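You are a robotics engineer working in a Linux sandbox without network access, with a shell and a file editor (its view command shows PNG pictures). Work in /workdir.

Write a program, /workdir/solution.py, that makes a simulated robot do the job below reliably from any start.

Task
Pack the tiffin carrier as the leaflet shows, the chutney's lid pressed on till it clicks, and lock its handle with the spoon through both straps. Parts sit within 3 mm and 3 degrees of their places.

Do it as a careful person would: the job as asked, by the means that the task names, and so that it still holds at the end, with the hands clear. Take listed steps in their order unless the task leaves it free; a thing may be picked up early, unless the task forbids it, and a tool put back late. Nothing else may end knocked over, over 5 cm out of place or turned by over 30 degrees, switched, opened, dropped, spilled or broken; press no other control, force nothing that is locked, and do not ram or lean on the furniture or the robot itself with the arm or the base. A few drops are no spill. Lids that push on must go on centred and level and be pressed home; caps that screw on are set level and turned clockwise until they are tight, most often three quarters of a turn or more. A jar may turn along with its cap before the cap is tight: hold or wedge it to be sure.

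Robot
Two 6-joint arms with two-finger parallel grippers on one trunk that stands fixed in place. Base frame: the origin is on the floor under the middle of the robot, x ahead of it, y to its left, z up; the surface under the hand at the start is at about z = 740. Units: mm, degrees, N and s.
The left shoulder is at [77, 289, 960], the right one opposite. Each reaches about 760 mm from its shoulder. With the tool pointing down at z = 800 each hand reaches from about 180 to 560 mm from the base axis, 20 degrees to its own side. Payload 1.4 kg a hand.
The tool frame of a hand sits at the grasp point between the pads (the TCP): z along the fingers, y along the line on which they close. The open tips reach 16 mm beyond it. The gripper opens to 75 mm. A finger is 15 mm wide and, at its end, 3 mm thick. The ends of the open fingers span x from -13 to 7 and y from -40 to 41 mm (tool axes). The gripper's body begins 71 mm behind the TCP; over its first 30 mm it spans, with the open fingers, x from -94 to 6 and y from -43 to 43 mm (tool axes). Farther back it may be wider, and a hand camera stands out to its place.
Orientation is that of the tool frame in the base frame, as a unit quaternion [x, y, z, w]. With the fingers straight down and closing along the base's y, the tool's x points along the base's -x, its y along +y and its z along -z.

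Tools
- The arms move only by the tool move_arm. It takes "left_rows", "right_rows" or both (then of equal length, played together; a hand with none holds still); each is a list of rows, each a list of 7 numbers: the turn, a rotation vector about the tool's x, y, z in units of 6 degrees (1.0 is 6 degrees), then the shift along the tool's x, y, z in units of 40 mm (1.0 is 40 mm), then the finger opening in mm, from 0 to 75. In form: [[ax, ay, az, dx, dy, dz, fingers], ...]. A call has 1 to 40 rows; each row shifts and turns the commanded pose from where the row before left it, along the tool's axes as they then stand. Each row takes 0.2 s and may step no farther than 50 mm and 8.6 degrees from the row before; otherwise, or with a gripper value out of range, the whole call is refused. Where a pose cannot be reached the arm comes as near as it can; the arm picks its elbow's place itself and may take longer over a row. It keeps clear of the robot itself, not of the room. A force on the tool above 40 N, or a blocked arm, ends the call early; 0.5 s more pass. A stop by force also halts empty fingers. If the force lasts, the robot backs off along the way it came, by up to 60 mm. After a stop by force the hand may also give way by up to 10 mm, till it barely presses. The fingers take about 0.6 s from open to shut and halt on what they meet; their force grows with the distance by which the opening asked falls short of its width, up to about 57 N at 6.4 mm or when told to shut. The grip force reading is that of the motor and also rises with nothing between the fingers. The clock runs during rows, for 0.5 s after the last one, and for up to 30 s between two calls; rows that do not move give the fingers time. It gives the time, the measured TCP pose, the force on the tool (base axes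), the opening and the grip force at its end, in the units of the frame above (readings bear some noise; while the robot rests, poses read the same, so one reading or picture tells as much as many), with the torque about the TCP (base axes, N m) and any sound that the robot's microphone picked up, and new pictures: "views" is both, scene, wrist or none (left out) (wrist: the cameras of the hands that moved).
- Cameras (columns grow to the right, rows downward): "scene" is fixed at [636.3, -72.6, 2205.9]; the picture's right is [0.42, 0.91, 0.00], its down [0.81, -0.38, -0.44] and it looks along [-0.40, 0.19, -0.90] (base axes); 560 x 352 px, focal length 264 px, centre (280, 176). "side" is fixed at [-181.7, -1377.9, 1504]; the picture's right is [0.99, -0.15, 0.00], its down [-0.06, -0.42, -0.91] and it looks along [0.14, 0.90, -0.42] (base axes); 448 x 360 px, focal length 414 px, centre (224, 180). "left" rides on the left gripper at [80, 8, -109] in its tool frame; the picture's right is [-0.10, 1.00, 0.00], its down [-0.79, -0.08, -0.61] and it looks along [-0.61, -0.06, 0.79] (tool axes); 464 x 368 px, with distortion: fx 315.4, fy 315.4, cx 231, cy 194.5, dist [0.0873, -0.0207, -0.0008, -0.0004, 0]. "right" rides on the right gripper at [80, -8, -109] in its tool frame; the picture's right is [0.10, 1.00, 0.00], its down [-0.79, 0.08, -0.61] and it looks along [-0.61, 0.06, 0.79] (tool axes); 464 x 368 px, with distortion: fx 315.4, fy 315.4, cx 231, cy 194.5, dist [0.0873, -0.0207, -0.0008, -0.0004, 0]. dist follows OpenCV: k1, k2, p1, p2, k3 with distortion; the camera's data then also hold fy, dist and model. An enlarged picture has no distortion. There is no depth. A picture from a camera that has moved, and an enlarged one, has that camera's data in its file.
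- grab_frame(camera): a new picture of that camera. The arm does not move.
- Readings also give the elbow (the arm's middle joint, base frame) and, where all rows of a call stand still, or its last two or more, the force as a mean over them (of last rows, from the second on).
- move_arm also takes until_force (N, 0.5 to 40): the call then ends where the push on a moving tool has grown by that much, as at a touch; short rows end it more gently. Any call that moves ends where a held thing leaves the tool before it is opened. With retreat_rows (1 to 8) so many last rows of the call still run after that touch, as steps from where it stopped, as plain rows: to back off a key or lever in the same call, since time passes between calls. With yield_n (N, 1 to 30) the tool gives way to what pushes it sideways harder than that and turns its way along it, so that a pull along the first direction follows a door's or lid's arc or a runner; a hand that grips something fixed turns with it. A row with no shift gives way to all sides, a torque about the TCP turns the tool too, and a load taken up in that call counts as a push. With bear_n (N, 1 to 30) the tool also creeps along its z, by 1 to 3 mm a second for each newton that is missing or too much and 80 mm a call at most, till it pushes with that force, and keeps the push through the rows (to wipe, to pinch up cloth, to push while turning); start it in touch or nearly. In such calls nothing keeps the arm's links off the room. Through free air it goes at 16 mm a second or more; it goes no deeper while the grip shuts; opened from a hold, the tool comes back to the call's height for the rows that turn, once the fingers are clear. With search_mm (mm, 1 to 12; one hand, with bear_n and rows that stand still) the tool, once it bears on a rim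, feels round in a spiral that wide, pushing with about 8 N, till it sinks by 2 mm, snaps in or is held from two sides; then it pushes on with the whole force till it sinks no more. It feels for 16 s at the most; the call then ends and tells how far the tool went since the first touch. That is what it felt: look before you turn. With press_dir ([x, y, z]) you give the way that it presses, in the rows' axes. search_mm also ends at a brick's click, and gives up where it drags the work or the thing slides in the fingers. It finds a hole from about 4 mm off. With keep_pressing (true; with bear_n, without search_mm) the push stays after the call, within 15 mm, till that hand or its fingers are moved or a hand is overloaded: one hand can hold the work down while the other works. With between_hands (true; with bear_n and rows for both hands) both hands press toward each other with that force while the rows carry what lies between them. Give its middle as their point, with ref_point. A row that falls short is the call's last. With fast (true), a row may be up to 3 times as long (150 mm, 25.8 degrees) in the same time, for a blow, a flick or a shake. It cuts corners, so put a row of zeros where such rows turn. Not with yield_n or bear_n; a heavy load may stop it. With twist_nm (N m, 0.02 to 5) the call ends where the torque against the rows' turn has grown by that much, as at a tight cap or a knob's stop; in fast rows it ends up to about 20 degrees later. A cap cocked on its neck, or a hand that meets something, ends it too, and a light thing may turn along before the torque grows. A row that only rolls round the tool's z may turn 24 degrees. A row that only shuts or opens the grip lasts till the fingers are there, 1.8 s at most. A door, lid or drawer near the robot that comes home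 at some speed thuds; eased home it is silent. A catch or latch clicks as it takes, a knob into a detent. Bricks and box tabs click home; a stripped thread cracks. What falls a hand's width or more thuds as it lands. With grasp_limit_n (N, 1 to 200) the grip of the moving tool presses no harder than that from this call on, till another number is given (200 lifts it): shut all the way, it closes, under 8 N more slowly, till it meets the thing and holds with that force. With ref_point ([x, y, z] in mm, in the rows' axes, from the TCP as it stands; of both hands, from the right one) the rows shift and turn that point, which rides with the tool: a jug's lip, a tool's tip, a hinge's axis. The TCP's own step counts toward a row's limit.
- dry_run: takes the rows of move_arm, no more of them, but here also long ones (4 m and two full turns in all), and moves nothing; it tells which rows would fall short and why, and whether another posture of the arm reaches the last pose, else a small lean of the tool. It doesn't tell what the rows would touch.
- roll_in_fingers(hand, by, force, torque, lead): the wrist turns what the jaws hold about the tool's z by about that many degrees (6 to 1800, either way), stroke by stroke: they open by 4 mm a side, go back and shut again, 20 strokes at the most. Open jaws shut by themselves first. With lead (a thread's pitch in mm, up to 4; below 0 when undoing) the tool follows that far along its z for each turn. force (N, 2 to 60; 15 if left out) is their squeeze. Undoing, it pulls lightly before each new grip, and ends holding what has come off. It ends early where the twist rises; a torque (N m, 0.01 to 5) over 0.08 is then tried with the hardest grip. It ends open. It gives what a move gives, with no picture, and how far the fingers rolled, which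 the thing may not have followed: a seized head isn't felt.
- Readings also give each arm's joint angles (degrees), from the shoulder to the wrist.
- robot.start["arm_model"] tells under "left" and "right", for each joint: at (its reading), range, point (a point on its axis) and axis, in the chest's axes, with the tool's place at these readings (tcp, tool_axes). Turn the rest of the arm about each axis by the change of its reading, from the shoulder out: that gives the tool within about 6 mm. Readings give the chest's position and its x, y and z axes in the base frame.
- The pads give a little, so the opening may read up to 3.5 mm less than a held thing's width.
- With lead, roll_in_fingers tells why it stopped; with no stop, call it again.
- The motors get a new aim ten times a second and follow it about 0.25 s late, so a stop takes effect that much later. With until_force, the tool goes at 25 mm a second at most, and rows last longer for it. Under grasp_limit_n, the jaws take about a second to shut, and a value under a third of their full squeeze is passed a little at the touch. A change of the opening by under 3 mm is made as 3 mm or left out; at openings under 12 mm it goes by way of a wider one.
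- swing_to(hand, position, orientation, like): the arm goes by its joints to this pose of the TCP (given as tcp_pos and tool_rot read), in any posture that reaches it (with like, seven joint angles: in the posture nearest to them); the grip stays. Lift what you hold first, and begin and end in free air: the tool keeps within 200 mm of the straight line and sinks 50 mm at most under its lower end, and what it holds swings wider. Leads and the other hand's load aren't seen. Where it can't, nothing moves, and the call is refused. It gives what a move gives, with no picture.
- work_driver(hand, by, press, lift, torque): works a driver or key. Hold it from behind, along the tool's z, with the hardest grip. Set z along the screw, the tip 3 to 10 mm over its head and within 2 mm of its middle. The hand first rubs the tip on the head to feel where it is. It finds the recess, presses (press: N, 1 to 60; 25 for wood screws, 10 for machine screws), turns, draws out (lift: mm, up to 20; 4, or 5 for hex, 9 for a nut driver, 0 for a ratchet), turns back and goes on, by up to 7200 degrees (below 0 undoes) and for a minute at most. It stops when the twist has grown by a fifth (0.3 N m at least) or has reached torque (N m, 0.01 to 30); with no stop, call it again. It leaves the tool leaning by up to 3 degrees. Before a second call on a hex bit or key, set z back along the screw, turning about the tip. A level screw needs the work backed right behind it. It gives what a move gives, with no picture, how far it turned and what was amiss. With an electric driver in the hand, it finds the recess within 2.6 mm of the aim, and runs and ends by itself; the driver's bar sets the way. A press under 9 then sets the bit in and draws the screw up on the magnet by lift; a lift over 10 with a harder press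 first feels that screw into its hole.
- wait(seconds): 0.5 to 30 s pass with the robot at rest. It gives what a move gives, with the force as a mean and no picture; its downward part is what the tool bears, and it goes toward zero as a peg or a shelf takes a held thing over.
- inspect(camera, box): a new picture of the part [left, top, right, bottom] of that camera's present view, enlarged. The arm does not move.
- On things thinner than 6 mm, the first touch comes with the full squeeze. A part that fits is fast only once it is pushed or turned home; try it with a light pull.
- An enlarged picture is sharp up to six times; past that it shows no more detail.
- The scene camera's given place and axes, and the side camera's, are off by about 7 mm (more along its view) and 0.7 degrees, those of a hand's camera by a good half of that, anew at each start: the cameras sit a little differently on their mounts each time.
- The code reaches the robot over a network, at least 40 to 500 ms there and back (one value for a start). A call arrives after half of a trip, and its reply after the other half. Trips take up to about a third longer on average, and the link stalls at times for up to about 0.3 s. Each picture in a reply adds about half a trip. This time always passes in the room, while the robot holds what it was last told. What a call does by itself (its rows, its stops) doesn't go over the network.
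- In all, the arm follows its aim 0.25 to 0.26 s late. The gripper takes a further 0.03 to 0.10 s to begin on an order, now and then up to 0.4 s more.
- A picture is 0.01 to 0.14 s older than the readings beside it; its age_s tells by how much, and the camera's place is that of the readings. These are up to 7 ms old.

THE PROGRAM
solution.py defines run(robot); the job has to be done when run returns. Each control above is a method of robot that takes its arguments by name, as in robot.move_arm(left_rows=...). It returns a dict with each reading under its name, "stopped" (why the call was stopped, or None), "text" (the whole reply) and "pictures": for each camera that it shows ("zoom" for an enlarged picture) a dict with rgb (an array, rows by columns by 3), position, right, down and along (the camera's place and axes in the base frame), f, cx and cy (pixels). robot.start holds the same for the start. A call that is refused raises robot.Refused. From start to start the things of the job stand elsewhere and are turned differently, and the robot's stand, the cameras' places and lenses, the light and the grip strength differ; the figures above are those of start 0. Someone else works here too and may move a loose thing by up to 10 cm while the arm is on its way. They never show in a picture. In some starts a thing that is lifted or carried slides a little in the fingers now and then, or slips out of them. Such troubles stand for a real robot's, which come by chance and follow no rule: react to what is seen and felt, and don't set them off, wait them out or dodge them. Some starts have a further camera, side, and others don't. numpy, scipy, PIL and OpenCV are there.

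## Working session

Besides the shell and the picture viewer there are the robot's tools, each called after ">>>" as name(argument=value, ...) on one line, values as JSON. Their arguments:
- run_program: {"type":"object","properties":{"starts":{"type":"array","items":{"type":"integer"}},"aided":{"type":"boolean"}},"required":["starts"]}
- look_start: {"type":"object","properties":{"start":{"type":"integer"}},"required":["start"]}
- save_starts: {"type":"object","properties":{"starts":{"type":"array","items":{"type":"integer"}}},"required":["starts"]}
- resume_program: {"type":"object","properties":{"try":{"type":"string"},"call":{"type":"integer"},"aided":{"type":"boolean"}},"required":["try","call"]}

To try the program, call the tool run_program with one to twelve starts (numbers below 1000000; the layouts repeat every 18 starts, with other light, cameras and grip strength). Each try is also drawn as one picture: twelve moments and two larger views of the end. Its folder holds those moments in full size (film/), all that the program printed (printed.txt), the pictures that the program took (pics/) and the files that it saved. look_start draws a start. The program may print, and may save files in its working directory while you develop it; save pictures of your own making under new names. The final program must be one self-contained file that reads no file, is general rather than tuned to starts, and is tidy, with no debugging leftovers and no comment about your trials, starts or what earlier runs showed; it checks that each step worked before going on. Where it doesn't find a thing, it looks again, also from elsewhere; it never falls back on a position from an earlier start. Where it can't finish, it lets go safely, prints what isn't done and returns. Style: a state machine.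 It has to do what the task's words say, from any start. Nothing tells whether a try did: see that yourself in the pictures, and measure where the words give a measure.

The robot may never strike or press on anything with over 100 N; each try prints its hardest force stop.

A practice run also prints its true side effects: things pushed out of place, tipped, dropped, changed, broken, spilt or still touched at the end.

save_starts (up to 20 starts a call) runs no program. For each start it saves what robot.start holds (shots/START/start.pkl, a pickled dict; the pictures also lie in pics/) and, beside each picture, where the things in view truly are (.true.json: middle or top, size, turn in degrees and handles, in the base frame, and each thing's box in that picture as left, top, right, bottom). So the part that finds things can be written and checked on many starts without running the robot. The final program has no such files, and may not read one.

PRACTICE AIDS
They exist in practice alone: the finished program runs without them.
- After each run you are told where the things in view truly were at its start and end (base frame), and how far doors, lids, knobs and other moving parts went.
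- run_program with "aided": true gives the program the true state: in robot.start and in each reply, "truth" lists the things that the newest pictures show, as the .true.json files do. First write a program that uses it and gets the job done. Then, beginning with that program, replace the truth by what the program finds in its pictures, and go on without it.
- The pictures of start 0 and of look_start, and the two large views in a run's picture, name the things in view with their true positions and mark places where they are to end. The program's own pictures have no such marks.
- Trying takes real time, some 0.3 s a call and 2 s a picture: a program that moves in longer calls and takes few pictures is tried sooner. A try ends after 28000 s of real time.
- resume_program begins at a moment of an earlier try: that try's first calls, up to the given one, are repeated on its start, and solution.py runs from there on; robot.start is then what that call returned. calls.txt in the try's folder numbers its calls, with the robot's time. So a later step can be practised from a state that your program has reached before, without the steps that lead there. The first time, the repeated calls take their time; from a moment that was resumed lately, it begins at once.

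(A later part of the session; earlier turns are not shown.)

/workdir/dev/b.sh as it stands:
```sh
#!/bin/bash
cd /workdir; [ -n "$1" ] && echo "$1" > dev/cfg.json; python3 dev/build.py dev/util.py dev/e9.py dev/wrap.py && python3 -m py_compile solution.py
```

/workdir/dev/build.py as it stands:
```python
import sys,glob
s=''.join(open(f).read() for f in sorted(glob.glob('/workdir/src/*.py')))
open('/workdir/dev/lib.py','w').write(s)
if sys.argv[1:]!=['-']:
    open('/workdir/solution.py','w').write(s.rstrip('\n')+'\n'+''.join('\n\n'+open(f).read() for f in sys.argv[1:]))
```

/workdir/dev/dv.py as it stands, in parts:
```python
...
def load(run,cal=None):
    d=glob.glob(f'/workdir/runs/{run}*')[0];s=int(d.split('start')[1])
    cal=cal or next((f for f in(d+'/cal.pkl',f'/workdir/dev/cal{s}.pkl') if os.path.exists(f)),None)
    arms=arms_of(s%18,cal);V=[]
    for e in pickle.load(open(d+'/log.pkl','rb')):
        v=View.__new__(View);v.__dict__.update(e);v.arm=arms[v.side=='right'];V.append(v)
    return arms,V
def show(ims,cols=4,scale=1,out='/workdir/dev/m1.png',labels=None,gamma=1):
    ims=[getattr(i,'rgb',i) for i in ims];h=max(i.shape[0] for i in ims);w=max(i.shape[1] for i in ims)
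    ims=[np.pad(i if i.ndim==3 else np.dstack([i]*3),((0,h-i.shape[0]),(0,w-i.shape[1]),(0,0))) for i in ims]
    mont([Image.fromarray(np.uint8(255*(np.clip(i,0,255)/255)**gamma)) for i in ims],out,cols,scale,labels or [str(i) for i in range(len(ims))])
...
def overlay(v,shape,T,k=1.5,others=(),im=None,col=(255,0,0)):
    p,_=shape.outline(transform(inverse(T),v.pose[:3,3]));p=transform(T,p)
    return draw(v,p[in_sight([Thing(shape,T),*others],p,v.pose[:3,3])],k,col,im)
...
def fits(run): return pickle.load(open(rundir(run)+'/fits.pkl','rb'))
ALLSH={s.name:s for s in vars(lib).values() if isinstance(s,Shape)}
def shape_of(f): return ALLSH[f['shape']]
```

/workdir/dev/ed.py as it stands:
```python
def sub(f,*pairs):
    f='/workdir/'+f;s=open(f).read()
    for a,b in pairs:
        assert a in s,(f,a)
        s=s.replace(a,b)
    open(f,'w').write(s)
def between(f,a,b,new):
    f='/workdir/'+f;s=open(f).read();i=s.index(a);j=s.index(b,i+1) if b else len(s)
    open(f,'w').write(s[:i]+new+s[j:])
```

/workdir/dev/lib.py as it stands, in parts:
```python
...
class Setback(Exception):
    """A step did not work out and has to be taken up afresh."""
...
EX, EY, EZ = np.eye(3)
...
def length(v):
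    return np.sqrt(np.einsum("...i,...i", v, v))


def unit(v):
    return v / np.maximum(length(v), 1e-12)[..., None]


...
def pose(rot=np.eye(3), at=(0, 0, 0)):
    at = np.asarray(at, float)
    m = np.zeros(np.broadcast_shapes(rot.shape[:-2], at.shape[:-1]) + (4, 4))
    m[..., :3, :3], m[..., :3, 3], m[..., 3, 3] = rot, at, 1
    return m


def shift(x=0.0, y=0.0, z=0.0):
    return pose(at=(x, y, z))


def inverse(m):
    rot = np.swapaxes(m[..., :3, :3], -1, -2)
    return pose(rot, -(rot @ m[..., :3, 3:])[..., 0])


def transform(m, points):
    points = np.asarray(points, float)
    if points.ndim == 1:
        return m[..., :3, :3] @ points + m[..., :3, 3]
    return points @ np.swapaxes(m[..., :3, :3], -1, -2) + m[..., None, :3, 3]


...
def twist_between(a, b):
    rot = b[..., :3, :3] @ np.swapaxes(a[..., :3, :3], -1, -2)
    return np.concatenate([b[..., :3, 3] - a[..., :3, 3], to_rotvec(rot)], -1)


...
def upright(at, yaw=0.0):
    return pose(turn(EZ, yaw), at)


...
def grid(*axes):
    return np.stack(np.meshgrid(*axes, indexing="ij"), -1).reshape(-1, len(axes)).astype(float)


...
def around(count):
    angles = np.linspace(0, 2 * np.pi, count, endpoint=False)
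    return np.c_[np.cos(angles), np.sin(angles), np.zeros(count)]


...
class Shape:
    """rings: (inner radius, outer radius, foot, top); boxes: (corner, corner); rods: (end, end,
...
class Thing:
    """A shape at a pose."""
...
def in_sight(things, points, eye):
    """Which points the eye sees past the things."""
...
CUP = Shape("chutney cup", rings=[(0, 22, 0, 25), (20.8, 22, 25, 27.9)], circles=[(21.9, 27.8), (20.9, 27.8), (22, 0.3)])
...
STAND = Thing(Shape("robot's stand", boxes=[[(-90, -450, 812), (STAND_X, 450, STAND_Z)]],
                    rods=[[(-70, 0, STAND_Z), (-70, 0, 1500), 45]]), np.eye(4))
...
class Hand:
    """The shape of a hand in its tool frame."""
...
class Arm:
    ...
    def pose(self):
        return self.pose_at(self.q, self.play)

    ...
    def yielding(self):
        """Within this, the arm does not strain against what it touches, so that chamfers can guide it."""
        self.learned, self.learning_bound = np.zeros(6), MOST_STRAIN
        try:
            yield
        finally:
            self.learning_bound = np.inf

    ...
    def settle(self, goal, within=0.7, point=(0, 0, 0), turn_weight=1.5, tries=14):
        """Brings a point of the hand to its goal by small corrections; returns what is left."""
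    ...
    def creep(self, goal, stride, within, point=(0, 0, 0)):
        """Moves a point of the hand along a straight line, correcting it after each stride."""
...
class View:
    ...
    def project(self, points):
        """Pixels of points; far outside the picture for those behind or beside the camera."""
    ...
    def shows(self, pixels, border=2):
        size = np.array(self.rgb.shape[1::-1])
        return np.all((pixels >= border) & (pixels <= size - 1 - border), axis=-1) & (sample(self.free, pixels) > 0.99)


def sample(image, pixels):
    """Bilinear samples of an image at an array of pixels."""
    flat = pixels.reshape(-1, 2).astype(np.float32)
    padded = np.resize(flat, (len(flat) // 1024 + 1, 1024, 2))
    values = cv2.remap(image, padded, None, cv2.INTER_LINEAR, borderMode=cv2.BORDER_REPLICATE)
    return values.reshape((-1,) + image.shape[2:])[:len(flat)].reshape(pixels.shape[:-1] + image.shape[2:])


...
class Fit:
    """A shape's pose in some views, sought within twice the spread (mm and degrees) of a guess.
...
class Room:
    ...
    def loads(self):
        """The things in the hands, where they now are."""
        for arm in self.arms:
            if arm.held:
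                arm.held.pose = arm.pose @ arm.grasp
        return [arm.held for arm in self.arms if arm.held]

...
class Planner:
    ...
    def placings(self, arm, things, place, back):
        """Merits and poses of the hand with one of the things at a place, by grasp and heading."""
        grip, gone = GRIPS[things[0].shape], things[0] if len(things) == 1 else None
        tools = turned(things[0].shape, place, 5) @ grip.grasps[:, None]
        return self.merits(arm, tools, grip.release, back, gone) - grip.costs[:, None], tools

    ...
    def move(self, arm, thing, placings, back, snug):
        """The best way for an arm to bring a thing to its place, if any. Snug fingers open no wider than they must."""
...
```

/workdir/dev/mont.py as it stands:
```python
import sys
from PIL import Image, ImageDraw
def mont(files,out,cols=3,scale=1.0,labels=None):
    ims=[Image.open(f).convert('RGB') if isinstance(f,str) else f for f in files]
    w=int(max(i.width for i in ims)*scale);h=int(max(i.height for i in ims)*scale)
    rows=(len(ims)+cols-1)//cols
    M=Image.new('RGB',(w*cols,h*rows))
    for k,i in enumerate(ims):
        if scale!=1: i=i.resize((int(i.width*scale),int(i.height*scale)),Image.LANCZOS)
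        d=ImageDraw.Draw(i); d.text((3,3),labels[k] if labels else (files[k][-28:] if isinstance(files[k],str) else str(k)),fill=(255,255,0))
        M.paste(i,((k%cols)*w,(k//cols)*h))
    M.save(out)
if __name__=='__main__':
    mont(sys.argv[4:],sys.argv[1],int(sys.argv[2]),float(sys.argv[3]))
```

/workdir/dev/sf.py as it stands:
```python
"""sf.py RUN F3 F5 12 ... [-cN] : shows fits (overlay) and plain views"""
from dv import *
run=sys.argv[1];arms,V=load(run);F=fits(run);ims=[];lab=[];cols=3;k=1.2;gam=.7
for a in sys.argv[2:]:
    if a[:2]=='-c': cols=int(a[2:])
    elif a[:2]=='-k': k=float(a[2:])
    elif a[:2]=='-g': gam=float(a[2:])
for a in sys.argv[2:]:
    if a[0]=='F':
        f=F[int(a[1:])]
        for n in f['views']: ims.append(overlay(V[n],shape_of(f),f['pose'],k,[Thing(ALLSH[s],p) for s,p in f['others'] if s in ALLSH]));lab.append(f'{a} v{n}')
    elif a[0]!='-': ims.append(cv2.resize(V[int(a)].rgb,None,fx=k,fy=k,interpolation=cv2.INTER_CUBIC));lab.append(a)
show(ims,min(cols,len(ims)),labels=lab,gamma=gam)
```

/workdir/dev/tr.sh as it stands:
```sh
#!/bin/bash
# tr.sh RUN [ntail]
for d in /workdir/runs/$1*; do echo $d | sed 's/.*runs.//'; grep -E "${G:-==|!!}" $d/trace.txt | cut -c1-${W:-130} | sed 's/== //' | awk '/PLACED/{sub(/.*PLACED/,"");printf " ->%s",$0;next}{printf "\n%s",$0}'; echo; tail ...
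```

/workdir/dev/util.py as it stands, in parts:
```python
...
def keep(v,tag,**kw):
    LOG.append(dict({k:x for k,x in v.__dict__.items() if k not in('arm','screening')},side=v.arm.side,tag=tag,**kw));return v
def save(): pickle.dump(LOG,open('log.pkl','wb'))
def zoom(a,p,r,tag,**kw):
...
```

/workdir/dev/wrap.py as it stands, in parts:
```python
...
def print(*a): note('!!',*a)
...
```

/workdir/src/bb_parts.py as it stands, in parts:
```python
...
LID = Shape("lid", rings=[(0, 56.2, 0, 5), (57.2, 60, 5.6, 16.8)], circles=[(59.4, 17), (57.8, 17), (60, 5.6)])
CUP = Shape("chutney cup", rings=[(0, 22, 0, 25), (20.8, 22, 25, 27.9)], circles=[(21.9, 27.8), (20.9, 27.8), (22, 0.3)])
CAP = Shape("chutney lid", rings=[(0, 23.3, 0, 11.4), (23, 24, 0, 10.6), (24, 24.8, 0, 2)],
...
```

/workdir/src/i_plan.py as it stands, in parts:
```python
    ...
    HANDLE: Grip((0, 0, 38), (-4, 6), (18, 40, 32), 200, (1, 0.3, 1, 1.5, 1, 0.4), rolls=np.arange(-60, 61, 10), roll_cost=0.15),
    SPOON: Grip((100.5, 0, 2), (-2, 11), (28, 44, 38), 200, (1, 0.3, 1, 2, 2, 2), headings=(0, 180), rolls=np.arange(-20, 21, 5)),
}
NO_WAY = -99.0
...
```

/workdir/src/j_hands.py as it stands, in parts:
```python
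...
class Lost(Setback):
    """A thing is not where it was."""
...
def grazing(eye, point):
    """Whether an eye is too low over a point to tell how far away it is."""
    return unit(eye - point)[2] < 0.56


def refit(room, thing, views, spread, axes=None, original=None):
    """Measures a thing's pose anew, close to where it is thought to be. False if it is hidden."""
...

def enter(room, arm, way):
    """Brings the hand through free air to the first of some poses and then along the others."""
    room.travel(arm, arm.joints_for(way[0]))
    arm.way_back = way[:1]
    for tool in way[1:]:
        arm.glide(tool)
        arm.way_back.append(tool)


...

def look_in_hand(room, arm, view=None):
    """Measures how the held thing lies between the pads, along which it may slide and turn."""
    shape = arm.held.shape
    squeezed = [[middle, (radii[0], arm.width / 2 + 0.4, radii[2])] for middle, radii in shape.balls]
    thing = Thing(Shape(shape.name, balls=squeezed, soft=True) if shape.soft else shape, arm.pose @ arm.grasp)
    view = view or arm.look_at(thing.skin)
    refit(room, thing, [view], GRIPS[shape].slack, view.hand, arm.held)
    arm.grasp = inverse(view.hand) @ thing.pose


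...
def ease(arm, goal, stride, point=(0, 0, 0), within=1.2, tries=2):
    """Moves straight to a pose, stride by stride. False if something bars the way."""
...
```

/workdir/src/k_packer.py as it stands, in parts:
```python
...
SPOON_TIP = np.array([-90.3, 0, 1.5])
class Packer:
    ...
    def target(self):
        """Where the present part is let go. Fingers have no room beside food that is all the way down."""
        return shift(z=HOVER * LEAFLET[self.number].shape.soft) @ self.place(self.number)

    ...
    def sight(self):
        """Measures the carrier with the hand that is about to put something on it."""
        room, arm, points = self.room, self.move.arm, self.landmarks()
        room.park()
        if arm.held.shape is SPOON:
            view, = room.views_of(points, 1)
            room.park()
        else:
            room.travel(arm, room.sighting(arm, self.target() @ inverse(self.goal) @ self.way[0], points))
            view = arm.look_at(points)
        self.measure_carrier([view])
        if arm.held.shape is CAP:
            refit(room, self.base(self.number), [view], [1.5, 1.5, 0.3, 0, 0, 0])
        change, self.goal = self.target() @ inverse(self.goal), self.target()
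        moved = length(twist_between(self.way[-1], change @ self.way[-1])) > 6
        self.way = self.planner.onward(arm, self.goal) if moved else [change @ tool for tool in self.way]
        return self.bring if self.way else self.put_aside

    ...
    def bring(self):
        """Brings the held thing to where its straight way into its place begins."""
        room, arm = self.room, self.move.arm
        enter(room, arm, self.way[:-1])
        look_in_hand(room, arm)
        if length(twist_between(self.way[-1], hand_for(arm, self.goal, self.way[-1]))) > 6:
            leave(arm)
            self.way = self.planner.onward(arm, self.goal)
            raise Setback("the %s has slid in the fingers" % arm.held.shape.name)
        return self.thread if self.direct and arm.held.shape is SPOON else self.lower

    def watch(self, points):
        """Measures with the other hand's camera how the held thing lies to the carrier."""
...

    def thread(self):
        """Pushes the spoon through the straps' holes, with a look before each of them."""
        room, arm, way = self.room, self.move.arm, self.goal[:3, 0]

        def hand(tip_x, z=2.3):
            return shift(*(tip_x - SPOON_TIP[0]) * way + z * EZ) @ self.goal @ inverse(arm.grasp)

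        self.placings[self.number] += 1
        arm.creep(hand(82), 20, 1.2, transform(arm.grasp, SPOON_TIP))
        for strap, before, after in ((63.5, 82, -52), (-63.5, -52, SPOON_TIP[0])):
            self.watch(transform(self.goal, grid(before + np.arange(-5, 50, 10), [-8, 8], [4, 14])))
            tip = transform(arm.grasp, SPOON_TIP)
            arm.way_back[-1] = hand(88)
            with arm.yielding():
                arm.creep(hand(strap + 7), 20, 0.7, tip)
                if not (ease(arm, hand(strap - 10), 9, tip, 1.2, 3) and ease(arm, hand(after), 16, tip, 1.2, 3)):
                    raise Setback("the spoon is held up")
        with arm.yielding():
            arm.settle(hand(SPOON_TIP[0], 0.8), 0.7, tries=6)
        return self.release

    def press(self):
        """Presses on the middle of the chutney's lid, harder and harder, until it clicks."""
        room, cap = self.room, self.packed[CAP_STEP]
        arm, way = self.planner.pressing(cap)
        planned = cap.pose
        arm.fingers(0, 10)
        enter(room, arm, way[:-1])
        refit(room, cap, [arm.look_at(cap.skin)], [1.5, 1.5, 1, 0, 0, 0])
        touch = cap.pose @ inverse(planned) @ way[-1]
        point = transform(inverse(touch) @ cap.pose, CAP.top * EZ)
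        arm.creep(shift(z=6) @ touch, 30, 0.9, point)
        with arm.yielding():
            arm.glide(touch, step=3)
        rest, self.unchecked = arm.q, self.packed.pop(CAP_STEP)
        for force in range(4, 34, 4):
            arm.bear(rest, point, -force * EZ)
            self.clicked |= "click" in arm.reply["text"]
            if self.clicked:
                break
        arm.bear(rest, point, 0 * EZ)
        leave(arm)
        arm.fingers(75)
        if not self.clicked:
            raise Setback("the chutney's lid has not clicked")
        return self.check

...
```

View /workdir/dev/m1.png

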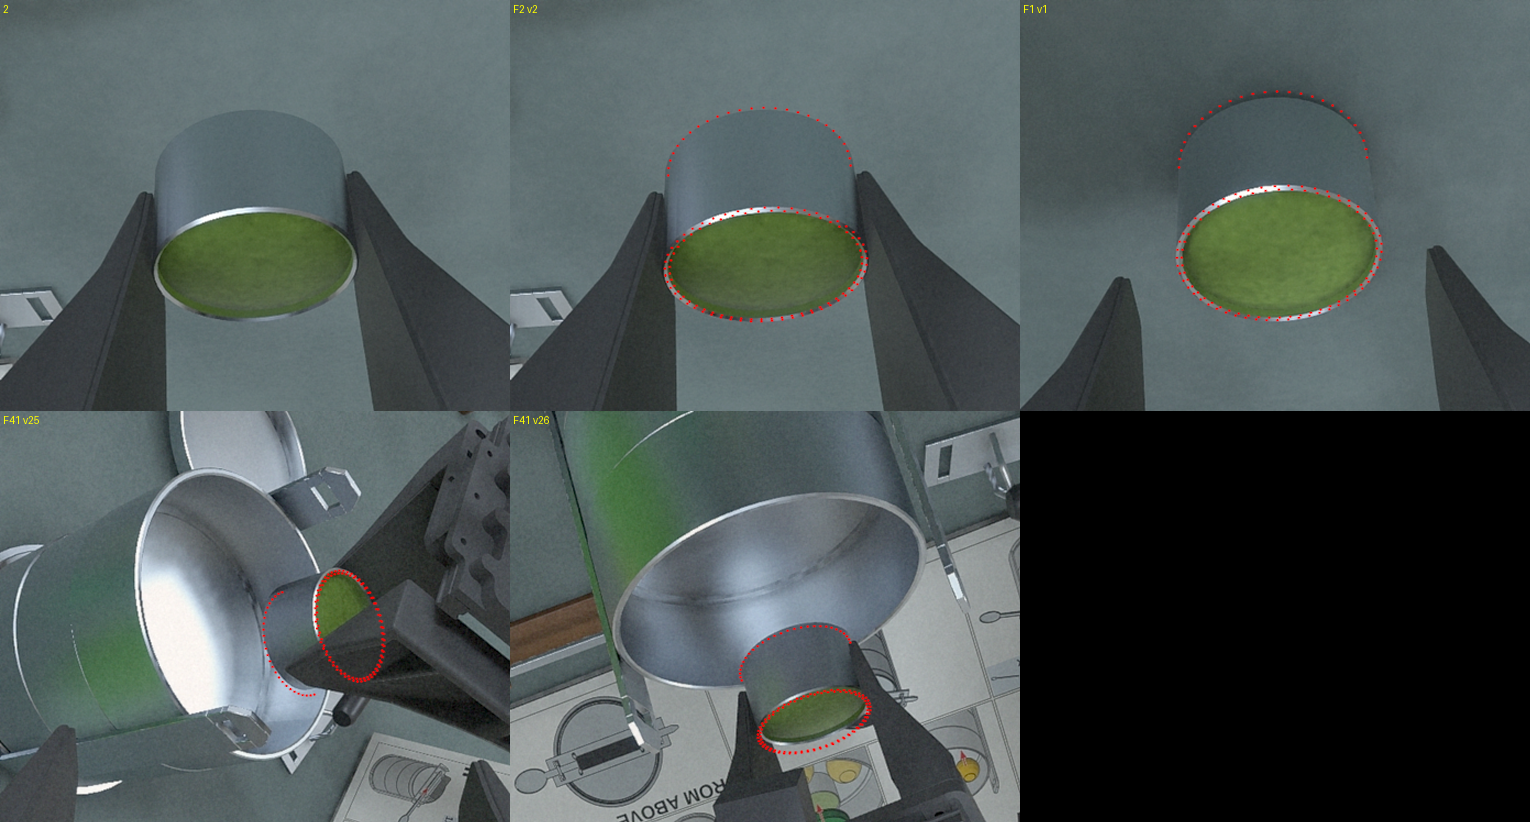

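```bash
cd /workdir/dev; export OMP_NUM_THREADS=1 OPENBLAS_NUM_THREADS=1; cat > t29.py <<'E'
from dv import *
arms,V=load('033');F=fits('033')
def ringmap(views,T,rs,zs,sh,others=()):
    """edge strength averaged along circles (r,z)"""
    M=np.zeros((len(zs),len(rs)));sp=around(180)
    for v in views:
        eye=v.pose[:3,3];r0,z0=rs.mean()+1,zs.mean()
        vis=in_sight([Thing(sh,T),*others],transform(T,r0*sp+(z0+(1.5 if z0>5 else 0))*EZ),eye)
        for i,z in enumerate(zs):
            P=transform(T,(rs[:,None,None]*sp+z*EZ).reshape(-1,3)).reshape(len(rs),-1,3);u=v.project(P)
            t=unit(np.roll(u,1,1)-np.roll(u,-1,1));n=t[...,::-1]*[1,-1]
            g=length(sample(v.smooth,u+.7*n)-sample(v.smooth,u-.7*n))/v.grain
            M[i]+=(np.sqrt(g)*vis*v.shows(u)).mean(1)
    return M
def peaks(M,rs,zs,n=3):
    k=np.argwhere(M==ndimage.maximum_filter(M,5));k=sorted(k,key=lambda ij:-M[tuple(ij)])[:n];return [(float(rs[j].round(2)),float(zs[i].round(2)),float(M[i,j].round(1))) for i,j in k]
if __name__=='__main__':
  for k,kt in((11,9),(29,27),(47,45)):
    f=F[k];T=upright([*f['pose'][:2,3],F[kt-1]['pose'][2,3]+5]);o=[Thing(ALLSH[s],p) for s,p in f['others'] if s in ALLSH];vs=[V[n] for n in f['views']]
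    rs=np.arange(19,24,.1)
    for zs in(np.arange(24,31,.1),np.arange(-3,3,.1)): print(k,F[kt-1]['shape'],peaks(ringmap(vs,T,rs,zs,CUP,o),rs,zs))
  for k in(0,1,2,32):
    f=F[k];T=f['guess'] if k>1 else upright([*f['pose'][:2,3],740]);vs=[V[n] for n in f['views']]
    for zs in(np.arange(24,31,.1),np.arange(-3,3,.1)): print(k,peaks(ringmap(vs,T,rs,zs,CUP),rs,zs))
  f=F[2];show([overlay(V[2],CUP,f['guess'],4)[350:1250,500:1400]],1,gamma=.7)
E
python3 t29.py
```

```text
11 tin [(21.4, 26.1, 11.5), (21.2, 27.7, 10.8), (20.8, 26.9, 10.7)]
11 tin [(22.1, 2.0, 4.2), (19.0, -2.6, 2.7), (22.8, -3.0, 2.6)]
29 tin [(20.7, 26.3, 10.3), (21.2, 25.6, 9.7), (21.2, 27.0, 9.3)]
29 tin [(22.0, 1.0, 3.5), (20.7, -0.8, 3.1), (20.3, -2.8, 3.0)]
47 tin [(21.4, 24.9, 12.2), (21.4, 26.4, 10.9), (21.8, 25.9, 10.4)]
47 tin [(21.5, -0.7, 4.2), (23.1, 2.2, 4.0), (22.8, -0.4, 3.3)]
0 [(20.8, 27.5, 8.1), (22.0, 27.6, 7.5), (21.4, 28.3, 7.3)]
0 [(22.1, 2.2, 2.1), (19.7, -1.6, 1.3), (22.0, 0.5, 1.3)]
1 [(20.8, 27.6, 8.3), (21.4, 28.3, 7.4), (21.5, 26.9, 7.0)]
1 [(22.1, 2.1, 2.0), (21.9, 0.1, 1.2), (19.0, -2.1, 1.2)]
2 [(20.8, 29.7, 4.2), (21.6, 30.3, 4.0), (21.7, 29.2, 3.7)]
2 [(20.7, 2.7, 1.4), (19.6, 1.6, 1.2), (21.4, 1.7, 0.8)]
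32 [(20.7, 28.1, 3.9), (21.2, 28.5, 3.8), (21.6, 27.6, 3.7)]
32 [(22.5, 2.9, 2.3), (21.5, 1.9, 2.3), (21.0, -2.5, 1.1)]
```

```bash
cd /workdir/dev; export OMP_NUM_THREADS=1 OPENBLAS_NUM_THREADS=1; cat >> dv.py <<'E'
def refit_log(f,V,shape=None,guess=None,spread=None):
    vs=[V[n] for n in f['views']]
    for v in vs:
        if 'screening' not in v.__dict__: v.screening=[STAND]+[Thing(Hand(w),h) for w,h in getattr(v,'scr',[])]
    g=f['guess'] if guess is None else guess
    r=Fit(shape or shape_of(f),g,vs,f['spread'] if spread is None else spread,[Thing(ALLSH[s],p) for s,p in f['others'] if s in ALLSH],f['axes']);r.d=twist_between(g,r.pose);return r
E
sed -i "s/def save(): /def save():\n    for e,v in zip(LOG,KEPT): e['scr']=[(t.shape.opening,t.pose) for t in v.screening[2:]];e['pose']=v.pose;e['hand']=v.hand\n    /; s/^LOG=\[\]/LOG=[];KEPT=[]/; s/,\*\*kw));return v/,**kw));KEPT.append(v);return v/" util.py
cat > t30.py <<'E'
from dv import *
np.set_printoptions(precision=1)
arms,V=load('033');F=fits('033')
for c in([(22, 27.8), (20.8, 27.8), (22, 2.2)],[(22, 27.8), (20.8, 27.8), (22, 3)],[(22, 27.8), (20.8, 27.8)]):
  sh=Shape('c',rings=[(0,19,0,2),(0,22,c[-1][1] if len(c)>2 else 2,25),(20.8,22,25,27.8)],circles=c);print(c)
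  for k in(1,2,14,32,11,29,47):
    r=refit_log(F[k],V,sh);print(k,r.d,'%.2f'%r.support)
E
python3 t30.py
```

```text
[(22, 27.8), (20.8, 27.8), (22, 2.2)]
1 [ 0.1  0.1  0.1  0.  -0.   0. ] 1.00
2 [ 0.3 -0.6  1.9  0.1 -0.5  0. ] 0.97
14 [ 1.  -0.5 -1.3  0.1 -0.7 -0. ] 0.92
32 [ 0.  -0.5  0.4  0.  -0.1  0. ] 0.95
11 [-2.9 -0.2 -0.9  0.5  0.3  0. ] 0.90
29 [-0.4 -0.4 -0.7  0.4  0.4 -0. ] 0.92
47 [-0.6  1.2 -1.5  0.2  0.2  0. ] 0.96
[(22, 27.8), (20.8, 27.8), (22, 3)]
1 [-0.3  0.2  0.4  0.   0.   0. ] 1.00
2 [-1.  -0.4  2.5  0.1  0.   0. ] 0.98
14 [-0.1 -0.7 -0.7 -0.  -0.3 -0. ] 0.94
32 [-1.3 -0.7  1.1 -0.   0.4  0. ] 0.96
11 [-3.  -0.1 -1.  -0.2  0.1 -0. ] 0.93
29 [-0.7 -0.3 -1.   0.5  1.1 -0. ] 0.93
47 [-0.7  1.2 -1.5  0.2  0.3  0. ] 0.96
[(22, 27.8), (20.8, 27.8)]
1 [ 0.   0.1  0.2  0.  -0.   0. ] 1.00
2 [ 0.9 -0.6  1.6  0.  -0.7  0. ] 0.96
14 [ 0.5 -0.6 -1.1  0.  -0.5 -0. ] 0.96
32 [ 0.2 -0.4  0.2  0.1 -0.1  0. ] 0.94
11 [-3.6  0.7 -1.1  0.8  1.   0. ] 0.93
29 [ 0.4 -0.4 -1.3  0.2  0.2 -0. ] 0.91
47 [-0.7  1.2 -1.5  0.3  0.2 -0. ] 0.95
```

```bash
cd /workdir/dev; python3 - <<'E'
from ed import *
sub('src/bb_parts.py',('rings=[(0, 22, 0, 25), (20.8, 22, 25, 27.9)], circles=[(21.9, 27.8), (20.9, 27.8), (22, 0.3)])','rings=[(0, 19, 0, 2.2), (0, 22, 2.2, 25), (20.8, 22, 25, 27.6)],\n            circles=[(22, 27.6), (20.8, 27.6), (22, 2.2)])'))
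sub('src/k_packer.py',('self.clicked |= "click" in arm.reply["text"]','self.clicked = any(sound in arm.reply["text"] for sound in ("click", "snap"))'),("range(4, 34, 4)","range(4, 38, 3)"))
E
cd ..; ls runs/033_start0/state10[4-9]*; dev/b.sh '{"resume":["033",1050],"setbacks":0}'
```

```text
runs/033_start0/state1040_release.pkl
runs/033_start0/state1045_check.pkl
runs/033_start0/state1045_choose.pkl
runs/033_start0/state1049_choose.pkl
runs/033_start0/state1050_press.pkl
runs/033_start0/state1072_recover.pkl
```

>>> resume_program(try="033_start0", call=1050)

```text
start 0: the program crashed; ended at 2286 s after 124 calls; force stops 0; side effects: none; picture: runs/034_start0/film.png
truly, at the start (base frame, mm): carrier frame middle [400.0, 45.0, 824.0], turned -77.0 degrees; tiffin tin middle [242.0, 222.0, 763.0], turned 77.0 degrees; tiffin tin middle [258.0, 403.0, 763.0], turned 105.0 degrees; tiffin tin middle [424.0, 420.0, 763.0], turned 96.0 degrees; shallow tiffin lid middle [396.0, 254.0, 748.0], turned 90.0 degrees; fried paddu dumpling middle [223.0, -103.0, 757.0], turned -90.0 degrees; fried paddu dumpling middle [301.0, -208.0, 757.0], turned -8.0 degrees; fried paddu dumpling middle [393.0, -349.0, 753.0], turned -135.0 degrees; fried paddu dumpling middle [550.0, -273.0, 753.0], turned 15.0 degrees; small idli middle [297.0, -79.0, 754.0], turned 14.0 degrees; small idli middle [204.0, -273.0, 754.0], turned 3.0 degrees; small idli middle [391.0, -93.0, 754.0], turned -115.0 degrees; boondi laddu middle [376.0, -195.0, 759.0], turned 169.0 degrees; boondi laddu middle [503.0, -190.0, 755.0], turned 53.0 degrees; chutney cup middle [225.0, 79.0, 754.0], turned 62.0 degrees; carrier handle middle [558.0, 207.0, 763.0], turned 84.0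 degrees
truly, at the end (base frame, mm): carrier frame middle [401.0, 43.0, 824.0], turned -79.0 degrees; tiffin tin middle [402.0, 41.0, 851.0], turned -47.0 degrees; tiffin tin middle [402.0, 42.0, 767.0], turned -85.0 degrees; tiffin tin middle [403.0, 42.0, 809.0], turned 87.0 degrees; shallow tiffin lid middle [403.0, 42.0, 878.0], turned 92.0 degrees; boondi laddu middle [373.0, 61.0, 847.0], turned -160.0 degrees; boondi laddu middle [382.0, 14.0, 847.0], turned -6.0 degrees; chutney cup middle [418.0, 46.0, 846.0], turned 51.0 degrees; carrier handle middle [401.0, 42.0, 910.0], turned 101.0 degrees; long locking spoon middle [572.0, -79.0, 756.0], turned -90.0 degrees; green chutney lid middle [418.0, 46.0, 857.0], turned 155.0 degrees; noodle sieve middle [443.0, 615.0, 746.0], turned 90.0 degrees; teak piston middle [518.0, 615.0, 753.0], turned 90.0 degrees; barrel cap middle [588.0, 560.0, 761.0], turned 90.0 degrees
Traceback (most recent call last):
  File "solution.py", line 2227, in run
    try: _run(Spy(robot))
         ~~~~^^^^^^^^^^^^
  File "solution.py", line 2186, in run
    state=p.step(state)
  File "solution.py", line 1814, in step
    return state()
  File "solution.py", line 1872, in choose
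    self.move, self.direct = self.planner.plan([nearest] if again else loose, place, not again and self.relays[self.number] < 2)
                             ~~~~~~~~~~~~~~~~~^^^^^^^^^^^^^^^^^^^^^^^^^^^^^^^^^^^^^^^^^^^^^^^^^^^^^^^^^^^^^^^^^^^^^^^^^^^^^^^^^^
  File "solution.py", line 1554, in plan
    direct = self.best_move(things, placings, back)
  File "solution.py", line 1542, in best_move
    moves, roomy = [], max(merits.max() for merits, _ in placings.values()) - 5
                       ~~~^^^^^^^^^^^^^^^^^^^^^^^^^^^^^^^^^^^^^^^^^^^^^^^^^
  File "solution.py", line 1542, in <genexpr>
    moves, roomy = [], max(merits.max() for merits, _ in placings.values()) - 5
                           ~~~~~~~~~~^^
ValueError: zero-size array to reduction operation maximum which has no identity
```

```bash
cd /workdir; dev/tr.sh 034
```

```text
034_start0

1066 !! move_arm None ['heard: snap'] -> [-0.1 0.1 0.3] t1.3 
1077 MOVE 14 lid l 70,0,0 71,0,0 m-1.2  -> [0.7 1.4 0.2] t0.6 
1126 MOVE 15 handle l -96,10,10 -79,10,10 m-0.2  -> [0.4 0 0.9] t0.2 
1172 F27 handle [15, 16] [402 42 885.9] d [-1.2 0.1 0.9 -0.2 0.1 -0.2] sup 0.96 seen 1.40 [0.1 0.2 0.5 0.4 0.2 0.1]
1172 == PLACED [0.4 0 0.9] t0.2 
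1172 -- choose 17
```

```bash
cd /workdir/dev; python3 - <<'E'
from ed import *
sub('src/i_plan.py',("headings=(0, 180), rolls=np.arange(-20, 21, 5)),","headings=(0, 180),\n                rolls=np.arange(-20, 21, 5), floor=-12),"))
E
cd ..; dev/b.sh '{"resume":["034",1172],"setbacks":0}'
```

```text
(no output)
```

>>> resume_program(try="034_start0", call=1172)

```text
start 0: the program ran to its end; ended at 2382 s after 53 calls; force stops 0; side effects: tf spoon is still touched; picture: runs/035_start0/film.png
truly, at the start (base frame, mm): carrier frame middle [400.0, 45.0, 824.0], turned -77.0 degrees; tiffin tin middle [242.0, 222.0, 763.0], turned 77.0 degrees; tiffin tin middle [258.0, 403.0, 763.0], turned 105.0 degrees; tiffin tin middle [424.0, 420.0, 763.0], turned 96.0 degrees; shallow tiffin lid middle [396.0, 254.0, 748.0], turned 90.0 degrees; fried paddu dumpling middle [223.0, -103.0, 757.0], turned -90.0 degrees; fried paddu dumpling middle [301.0, -208.0, 757.0], turned -8.0 degrees; fried paddu dumpling middle [393.0, -349.0, 753.0], turned -135.0 degrees; fried paddu dumpling middle [550.0, -273.0, 753.0], turned 15.0 degrees; small idli middle [297.0, -79.0, 754.0], turned 14.0 degrees; small idli middle [204.0, -273.0, 754.0], turned 3.0 degrees; small idli middle [391.0, -93.0, 754.0], turned -115.0 degrees; boondi laddu middle [376.0, -195.0, 759.0], turned 169.0 degrees; boondi laddu middle [503.0, -190.0, 755.0], turned 53.0 degrees; chutney cup middle [225.0, 79.0, 754.0], turned 62.0 degrees; carrier handle middle [558.0, 207.0, 763.0], turned 84.0 degrees
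truly, at the end (base frame, mm): carrier frame middle [401.0, 43.0, 824.0], turned -79.0 degrees; tiffin tin middle [402.0, 42.0, 851.0], turned -47.0 degrees; tiffin tin middle [402.0, 43.0, 767.0], turned -84.0 degrees; tiffin tin middle [403.0, 42.0, 809.0], turned 87.0 degrees; shallow tiffin lid middle [403.0, 42.0, 878.0], turned 92.0 degrees; boondi laddu middle [373.0, 61.0, 847.0], turned -160.0 degrees; boondi laddu middle [382.0, 15.0, 847.0], turned -6.0 degrees; chutney cup middle [418.0, 46.0, 846.0], turned 51.0 degrees; carrier handle middle [401.0, 45.0, 910.0], turned 101.0 degrees; long locking spoon middle [435.0, -132.0, 890.0], turned -80.0 degrees; green chutney lid middle [418.0, 46.0, 857.0], turned 155.0 degrees; leaf-lined tray middle [296.0, -190.0, 742.0], turned -95.0 degrees; spoon rest middle [572.0, -73.0, 748.0], turned -90.0 degrees; leaflet middle [722.0, 23.0, 873.0], turned -88.0 degrees; noodle sieve middle [443.0, 615.0, 746.0], turned 90.0 degrees; teak piston middle [518.0, 615.0, 753.0], turned 90.0 degrees
```

```bash
cd /workdir; cut -c1-140 runs/035*/trace.txt
```

```text
1172 -- choose 1
1174 == MOVE 16 spoon r 90,25,-5 101,25,-5 m-0.5 
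1175 fingers r (44,) 43.9 0.1
1177 F0 spoon [0] [573.1 -61.8 755.5] d [0.6 1 0.5 0 0 0.1] sup 1.00 seen 0.86 [0.1 0.5 0.4 0 0 0.1]
1181 settle 0.8 r [570.8 -177.9 795.6] [0.1 -0.4 0.3 0.2 0.8 0.1] F [3 0.8 -0.3]
1182 F1 spoon [1] [573 -63.9 755.9] d [-0.1 -1.6 0.1 0 0 0.] sup 1.00 seen 0.87 [0.1 0.4 0.3 0 0 0.1]
1186 settle 0.6 r [571.6 -173.9 781.1] [0 0.3 -0.5 -0.1 0.6 0.2] F [-0.2 -0.1 0.3]
1187 settle 1.0 r [572.4 -169.5 766.4] [-1 0 0.2 0.1 0.3 -0.1] F [-1.6 -0.9 1.]
1188 fingers r (19, 200) 25.7 54.9
1190 settle 1.3 r [568.5 -179.1 801.9] [-1.1 -0.5 -0.6 -0.2 0.3 -0.] F [1.5 -0.3 -1.6]
1191 settle 1.6 r [568.9 -188.2 828.5] [1.3 -0.3 0.9 -0.2 -0.1 0.1] F [4.6 0.8 -1.7]
1193 F2 spoon [2] [570.1 -81 818.8] d [1 0.3 0.4 0 1.2 -0.5] sup 1.00 seen 0.65 [0.4 0.1 0.6 0.5 0.1 0.3]
1193 -- sight 1
1196 F3 frame [3] [401.6 43.3 739.7] d [-0.3 0.9 0.7 0 0 -0.3] sup 0.91 seen 0.37 [0.1 0.2 0.4 0 0 0.1]
1196 F4 frame [3] [401.6 43.3 739.7] d [0 0 0 0 0 -0.3] sup 0.90 seen 0.38 [0.1 0.1 0 0 0 0.1]
1196 -- bring 3
1199 F5 spoon [4] [436 -133.4 893.1] d [0 0 2.3 1.8 0.3 -0.1] sup 0.95 seen 0.67 [0.4 0.1 0.6 0.6 0.1 0.3]
1199 -- thread 3
1200 settle 0.2 r [453.2 -231.1 904.2] [-0.1 -0.1 -0.4 0.2 0 -0.] F [3.3 0.1 -0.2]
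1206 F6 frame [5] [402.8 43.3 739.1] d [1.2 0.1 -0.7 0 0 0.] sup 0.99 seen 0.19 [0.5 0.3 0.6 0 0 0.4]
1206 F7 frame [6] [401.5 43.2 739.6] d [-0.1 -0.1 -0.1 0 0 0.8] sup 0.98 seen 0.25 [0.7 0.6 0.8 0 0 0.3]
1206 F8 frame [5, 6] [401.4 43.1 739.7] d [-0.3 -0.2 0 0 0 0.6] sup 0.96 seen 0.44 [0.3 0.1 0 0 0 0.3]
1206 F9 spoon [5, 6] [434 -127.5 888.] d [0.1 -1.5 -4 -2.1 0.9 0.1] sup 0.97 seen 0.50 [0.4 0.4 0.7 0.9 0.3 0.4]
1221 settle 2.9 r [450.6 -218.8 904.7] [1 -2 -0.8 -0.3 -0.1 0.] F [-0.7 -1.1 0.]
1225 settle 7.5 r [450.2 -214.6 904.2] [0.9 -6 -1.5 -0.7 0 -0.4] F [1.7 -2 -0.1]
1225 !! Setback: the spoon is held up
```

```bash
cd /workdir/dev; export OMP_NUM_THREADS=1 OPENBLAS_NUM_THREADS=1; python3 sf.py 035 F2 F5 F9 5 6 -c3 -k1.15
```

```text
(no output)
```

View /workdir/dev/m1.png

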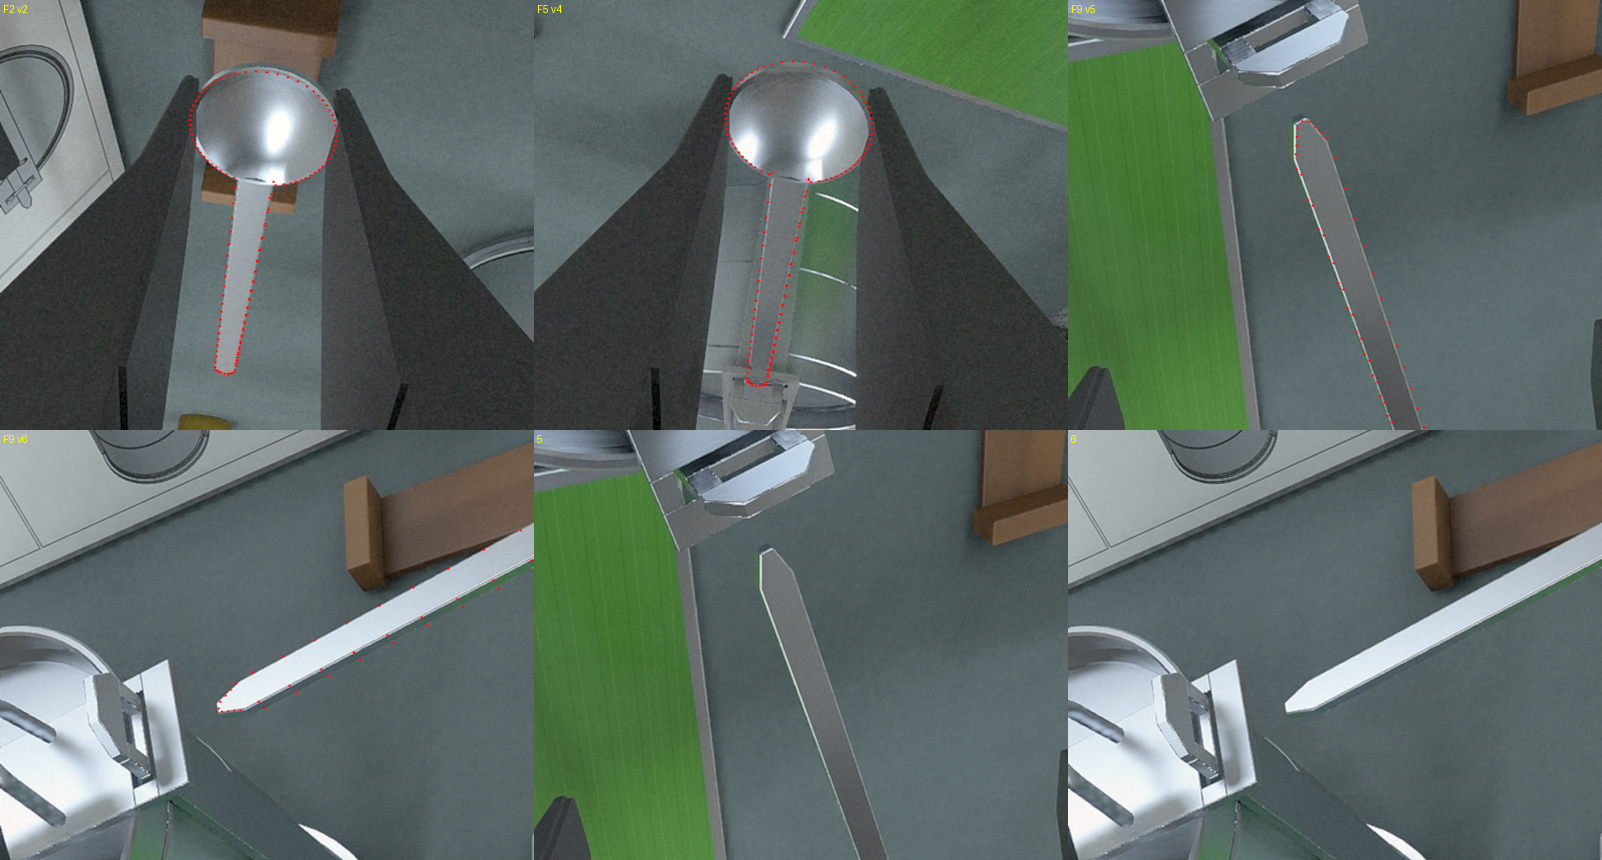

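```bash
cd /workdir/dev; python3 - <<'E'
from ed import *
between('src/j_hands.py','def refit','def enter','''def refit(room, thing, views, spread, axes=None, original=None, scales=(1, 3)):
    """Measures a thing's pose anew, close to where it is thought to be. False if it is hidden."""
    others, fits = [other for other in room.things + room.loads() if other not in (thing, original)], []
    for scale in scales:
        fits.append(Fit(thing.shape, thing.pose, views, scale * np.array(spread), others, axes))
        if fits[0].seen < 0.11:
            return False
        if fits[-1].support > 0.85:
            break
    fit = fits[np.argmax([fit.support * (fit.seen >= 0.11) - 0.05 * i for i, fit in enumerate(fits)])]
    if fit.support < 0.72:
        raise Lost(thing)
    eye = views[0].pose[:3, 3]
    unsure = unit(eye - thing.middle) * (len(views) == 1 and not spread[3] and grazing(eye, thing.middle))
    thing.pose = shift(*unsure * (unsure @ (thing.pose - fit.pose)[:3, 3])) @ fit.pose
    return True


''')
sub('src/j_hands.py',("def look_in_hand(room, arm, view=None):","def look_in_hand(room, arm, scales=(1, 3)):"),("view = view or arm.look_at","view = arm.look_at"),("view.hand, arm.held)","view.hand, arm.held, scales)"))
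f='src/k_packer.py'
sub(f,("        look_in_hand(room, arm)\n","        look_in_hand(room, arm, scales=(0.3, 1, 3))\n"))
between(f,'    def thread(','    def press(','''    def thread(self):
        """Pushes the spoon through the straps' holes, lining its tip up before each of them."""
        arm = self.move.arm

        def hand(tip_x, z=2.5):
            return self.target() @ shift(tip_x - SPOON_TIP[0], 0, z) @ inverse(arm.grasp)

        def line_up(tip_x):
            for _ in range(4):
                self.watch(transform(self.target(), grid(tip_x + np.arange(-25, 50, 10), [-12, 12], [2, 16])))
                tip, goal = transform(arm.grasp, SPOON_TIP), hand(tip_x)
                off = (transform(arm.pose, tip) - transform(goal, tip)) @ self.target()[:3, 1:3]
                with arm.yielding():
                    arm.creep(goal, 20, 0.7, tip)
                if length(off) < 1.8:
                    return tip
            raise Setback("the spoon's tip does not stay in line")

        self.placings[self.number] += 1
        for strap, before, after in ((63.5, 84, -50), (-63.5, -50, SPOON_TIP[0])):
            tip = line_up(before)
            arm.way_back[-1] = hand(90)
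            with arm.yielding():
                if not (ease(arm, hand(strap - 10), 9, tip, 1.0, 4) and ease(arm, hand(after), 16, tip, 1.2, 3)):
                    raise Setback("the spoon is held up")
        with arm.yielding():
            arm.settle(hand(SPOON_TIP[0], 0.8), 0.7, tries=6)
        return self.release

''')
E
cd ..; dev/b.sh '{"resume":["035",1196],"setbacks":0}'
```

```text
(no output)
```

>>> resume_program(try="035_start0", call=1196)

```text
start 0: the program ran to its end; ended at 2336 s after 6 calls; force stops 0; side effects: tf spoon is still touched; picture: runs/036_start0/film.png
truly, at the start (base frame, mm): carrier frame middle [400.0, 45.0, 824.0], turned -77.0 degrees; tiffin tin middle [242.0, 222.0, 763.0], turned 77.0 degrees; tiffin tin middle [258.0, 403.0, 763.0], turned 105.0 degrees; tiffin tin middle [424.0, 420.0, 763.0], turned 96.0 degrees; shallow tiffin lid middle [396.0, 254.0, 748.0], turned 90.0 degrees; fried paddu dumpling middle [223.0, -103.0, 757.0], turned -90.0 degrees; fried paddu dumpling middle [301.0, -208.0, 757.0], turned -8.0 degrees; fried paddu dumpling middle [393.0, -349.0, 753.0], turned -135.0 degrees; fried paddu dumpling middle [550.0, -273.0, 753.0], turned 15.0 degrees; small idli middle [297.0, -79.0, 754.0], turned 14.0 degrees; small idli middle [204.0, -273.0, 754.0], turned 3.0 degrees; small idli middle [391.0, -93.0, 754.0], turned -115.0 degrees; boondi laddu middle [376.0, -195.0, 759.0], turned 169.0 degrees; boondi laddu middle [503.0, -190.0, 755.0], turned 53.0 degrees; chutney cup middle [225.0, 79.0, 754.0], turned 62.0 degrees; carrier handle middle [558.0, 207.0, 763.0], turned 84.0 degrees
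truly, at the end (base frame, mm): carrier frame middle [401.0, 43.0, 824.0], turned -79.0 degrees; tiffin tin middle [402.0, 41.0, 851.0], turned -47.0 degrees; tiffin tin middle [402.0, 42.0, 767.0], turned -85.0 degrees; tiffin tin middle [403.0, 42.0, 809.0], turned 87.0 degrees; shallow tiffin lid middle [403.0, 42.0, 878.0], turned 92.0 degrees; carrier handle middle [401.0, 43.0, 910.0], turned 101.0 degrees; long locking spoon middle [439.0, -151.0, 884.0], turned -79.0 degrees; leaf-lined tray middle [296.0, -190.0, 742.0], turned -95.0 degrees; spoon rest middle [572.0, -73.0, 748.0], turned -90.0 degrees; leaflet middle [722.0, 23.0, 873.0], turned -88.0 degrees; noodle sieve middle [443.0, 615.0, 746.0], turned 90.0 degrees; teak piston middle [518.0, 615.0, 753.0], turned 90.0 degrees; barrel cap middle [588.0, 560.0, 761.0], turned 90.0 degrees
```

```bash
cd /workdir; cut -c1-110 runs/036*/trace.txt
```

```text
1196 -- bring 0
1199 F0 spoon [0] [432.3 -132.5 891.9] d [-3.2 -0.7 0.9 0.6 0 1.8] sup 0.65 seen 0.67 [0.2 0.1 0.3 0.5 0.1 0.3
1199 F1 spoon [0] [432.5 -133.4 902.8] d [-2.9 -1.7 11.7 6.7 -0.1 1.7] sup 0.78 seen 0.58 [0.4 0.1 0.8 0.8 0.6
1199 F2 spoon [0] [432.8 -134.6 903.7] d [-2.6 -2.8 12.6 6.8 -0.6 1.7] sup 0.78 seen 0.57 [0.9 0.2 1.7 1 0.9 0
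1200 settle 0.7 r [454.6 -238.8 900.8] [-0.5 0.4 -0.3 0 0.2 0.2] F [-3.9 -1.2 -1.3]
1202 !! Setback: the spoon has slid in the fingers
```

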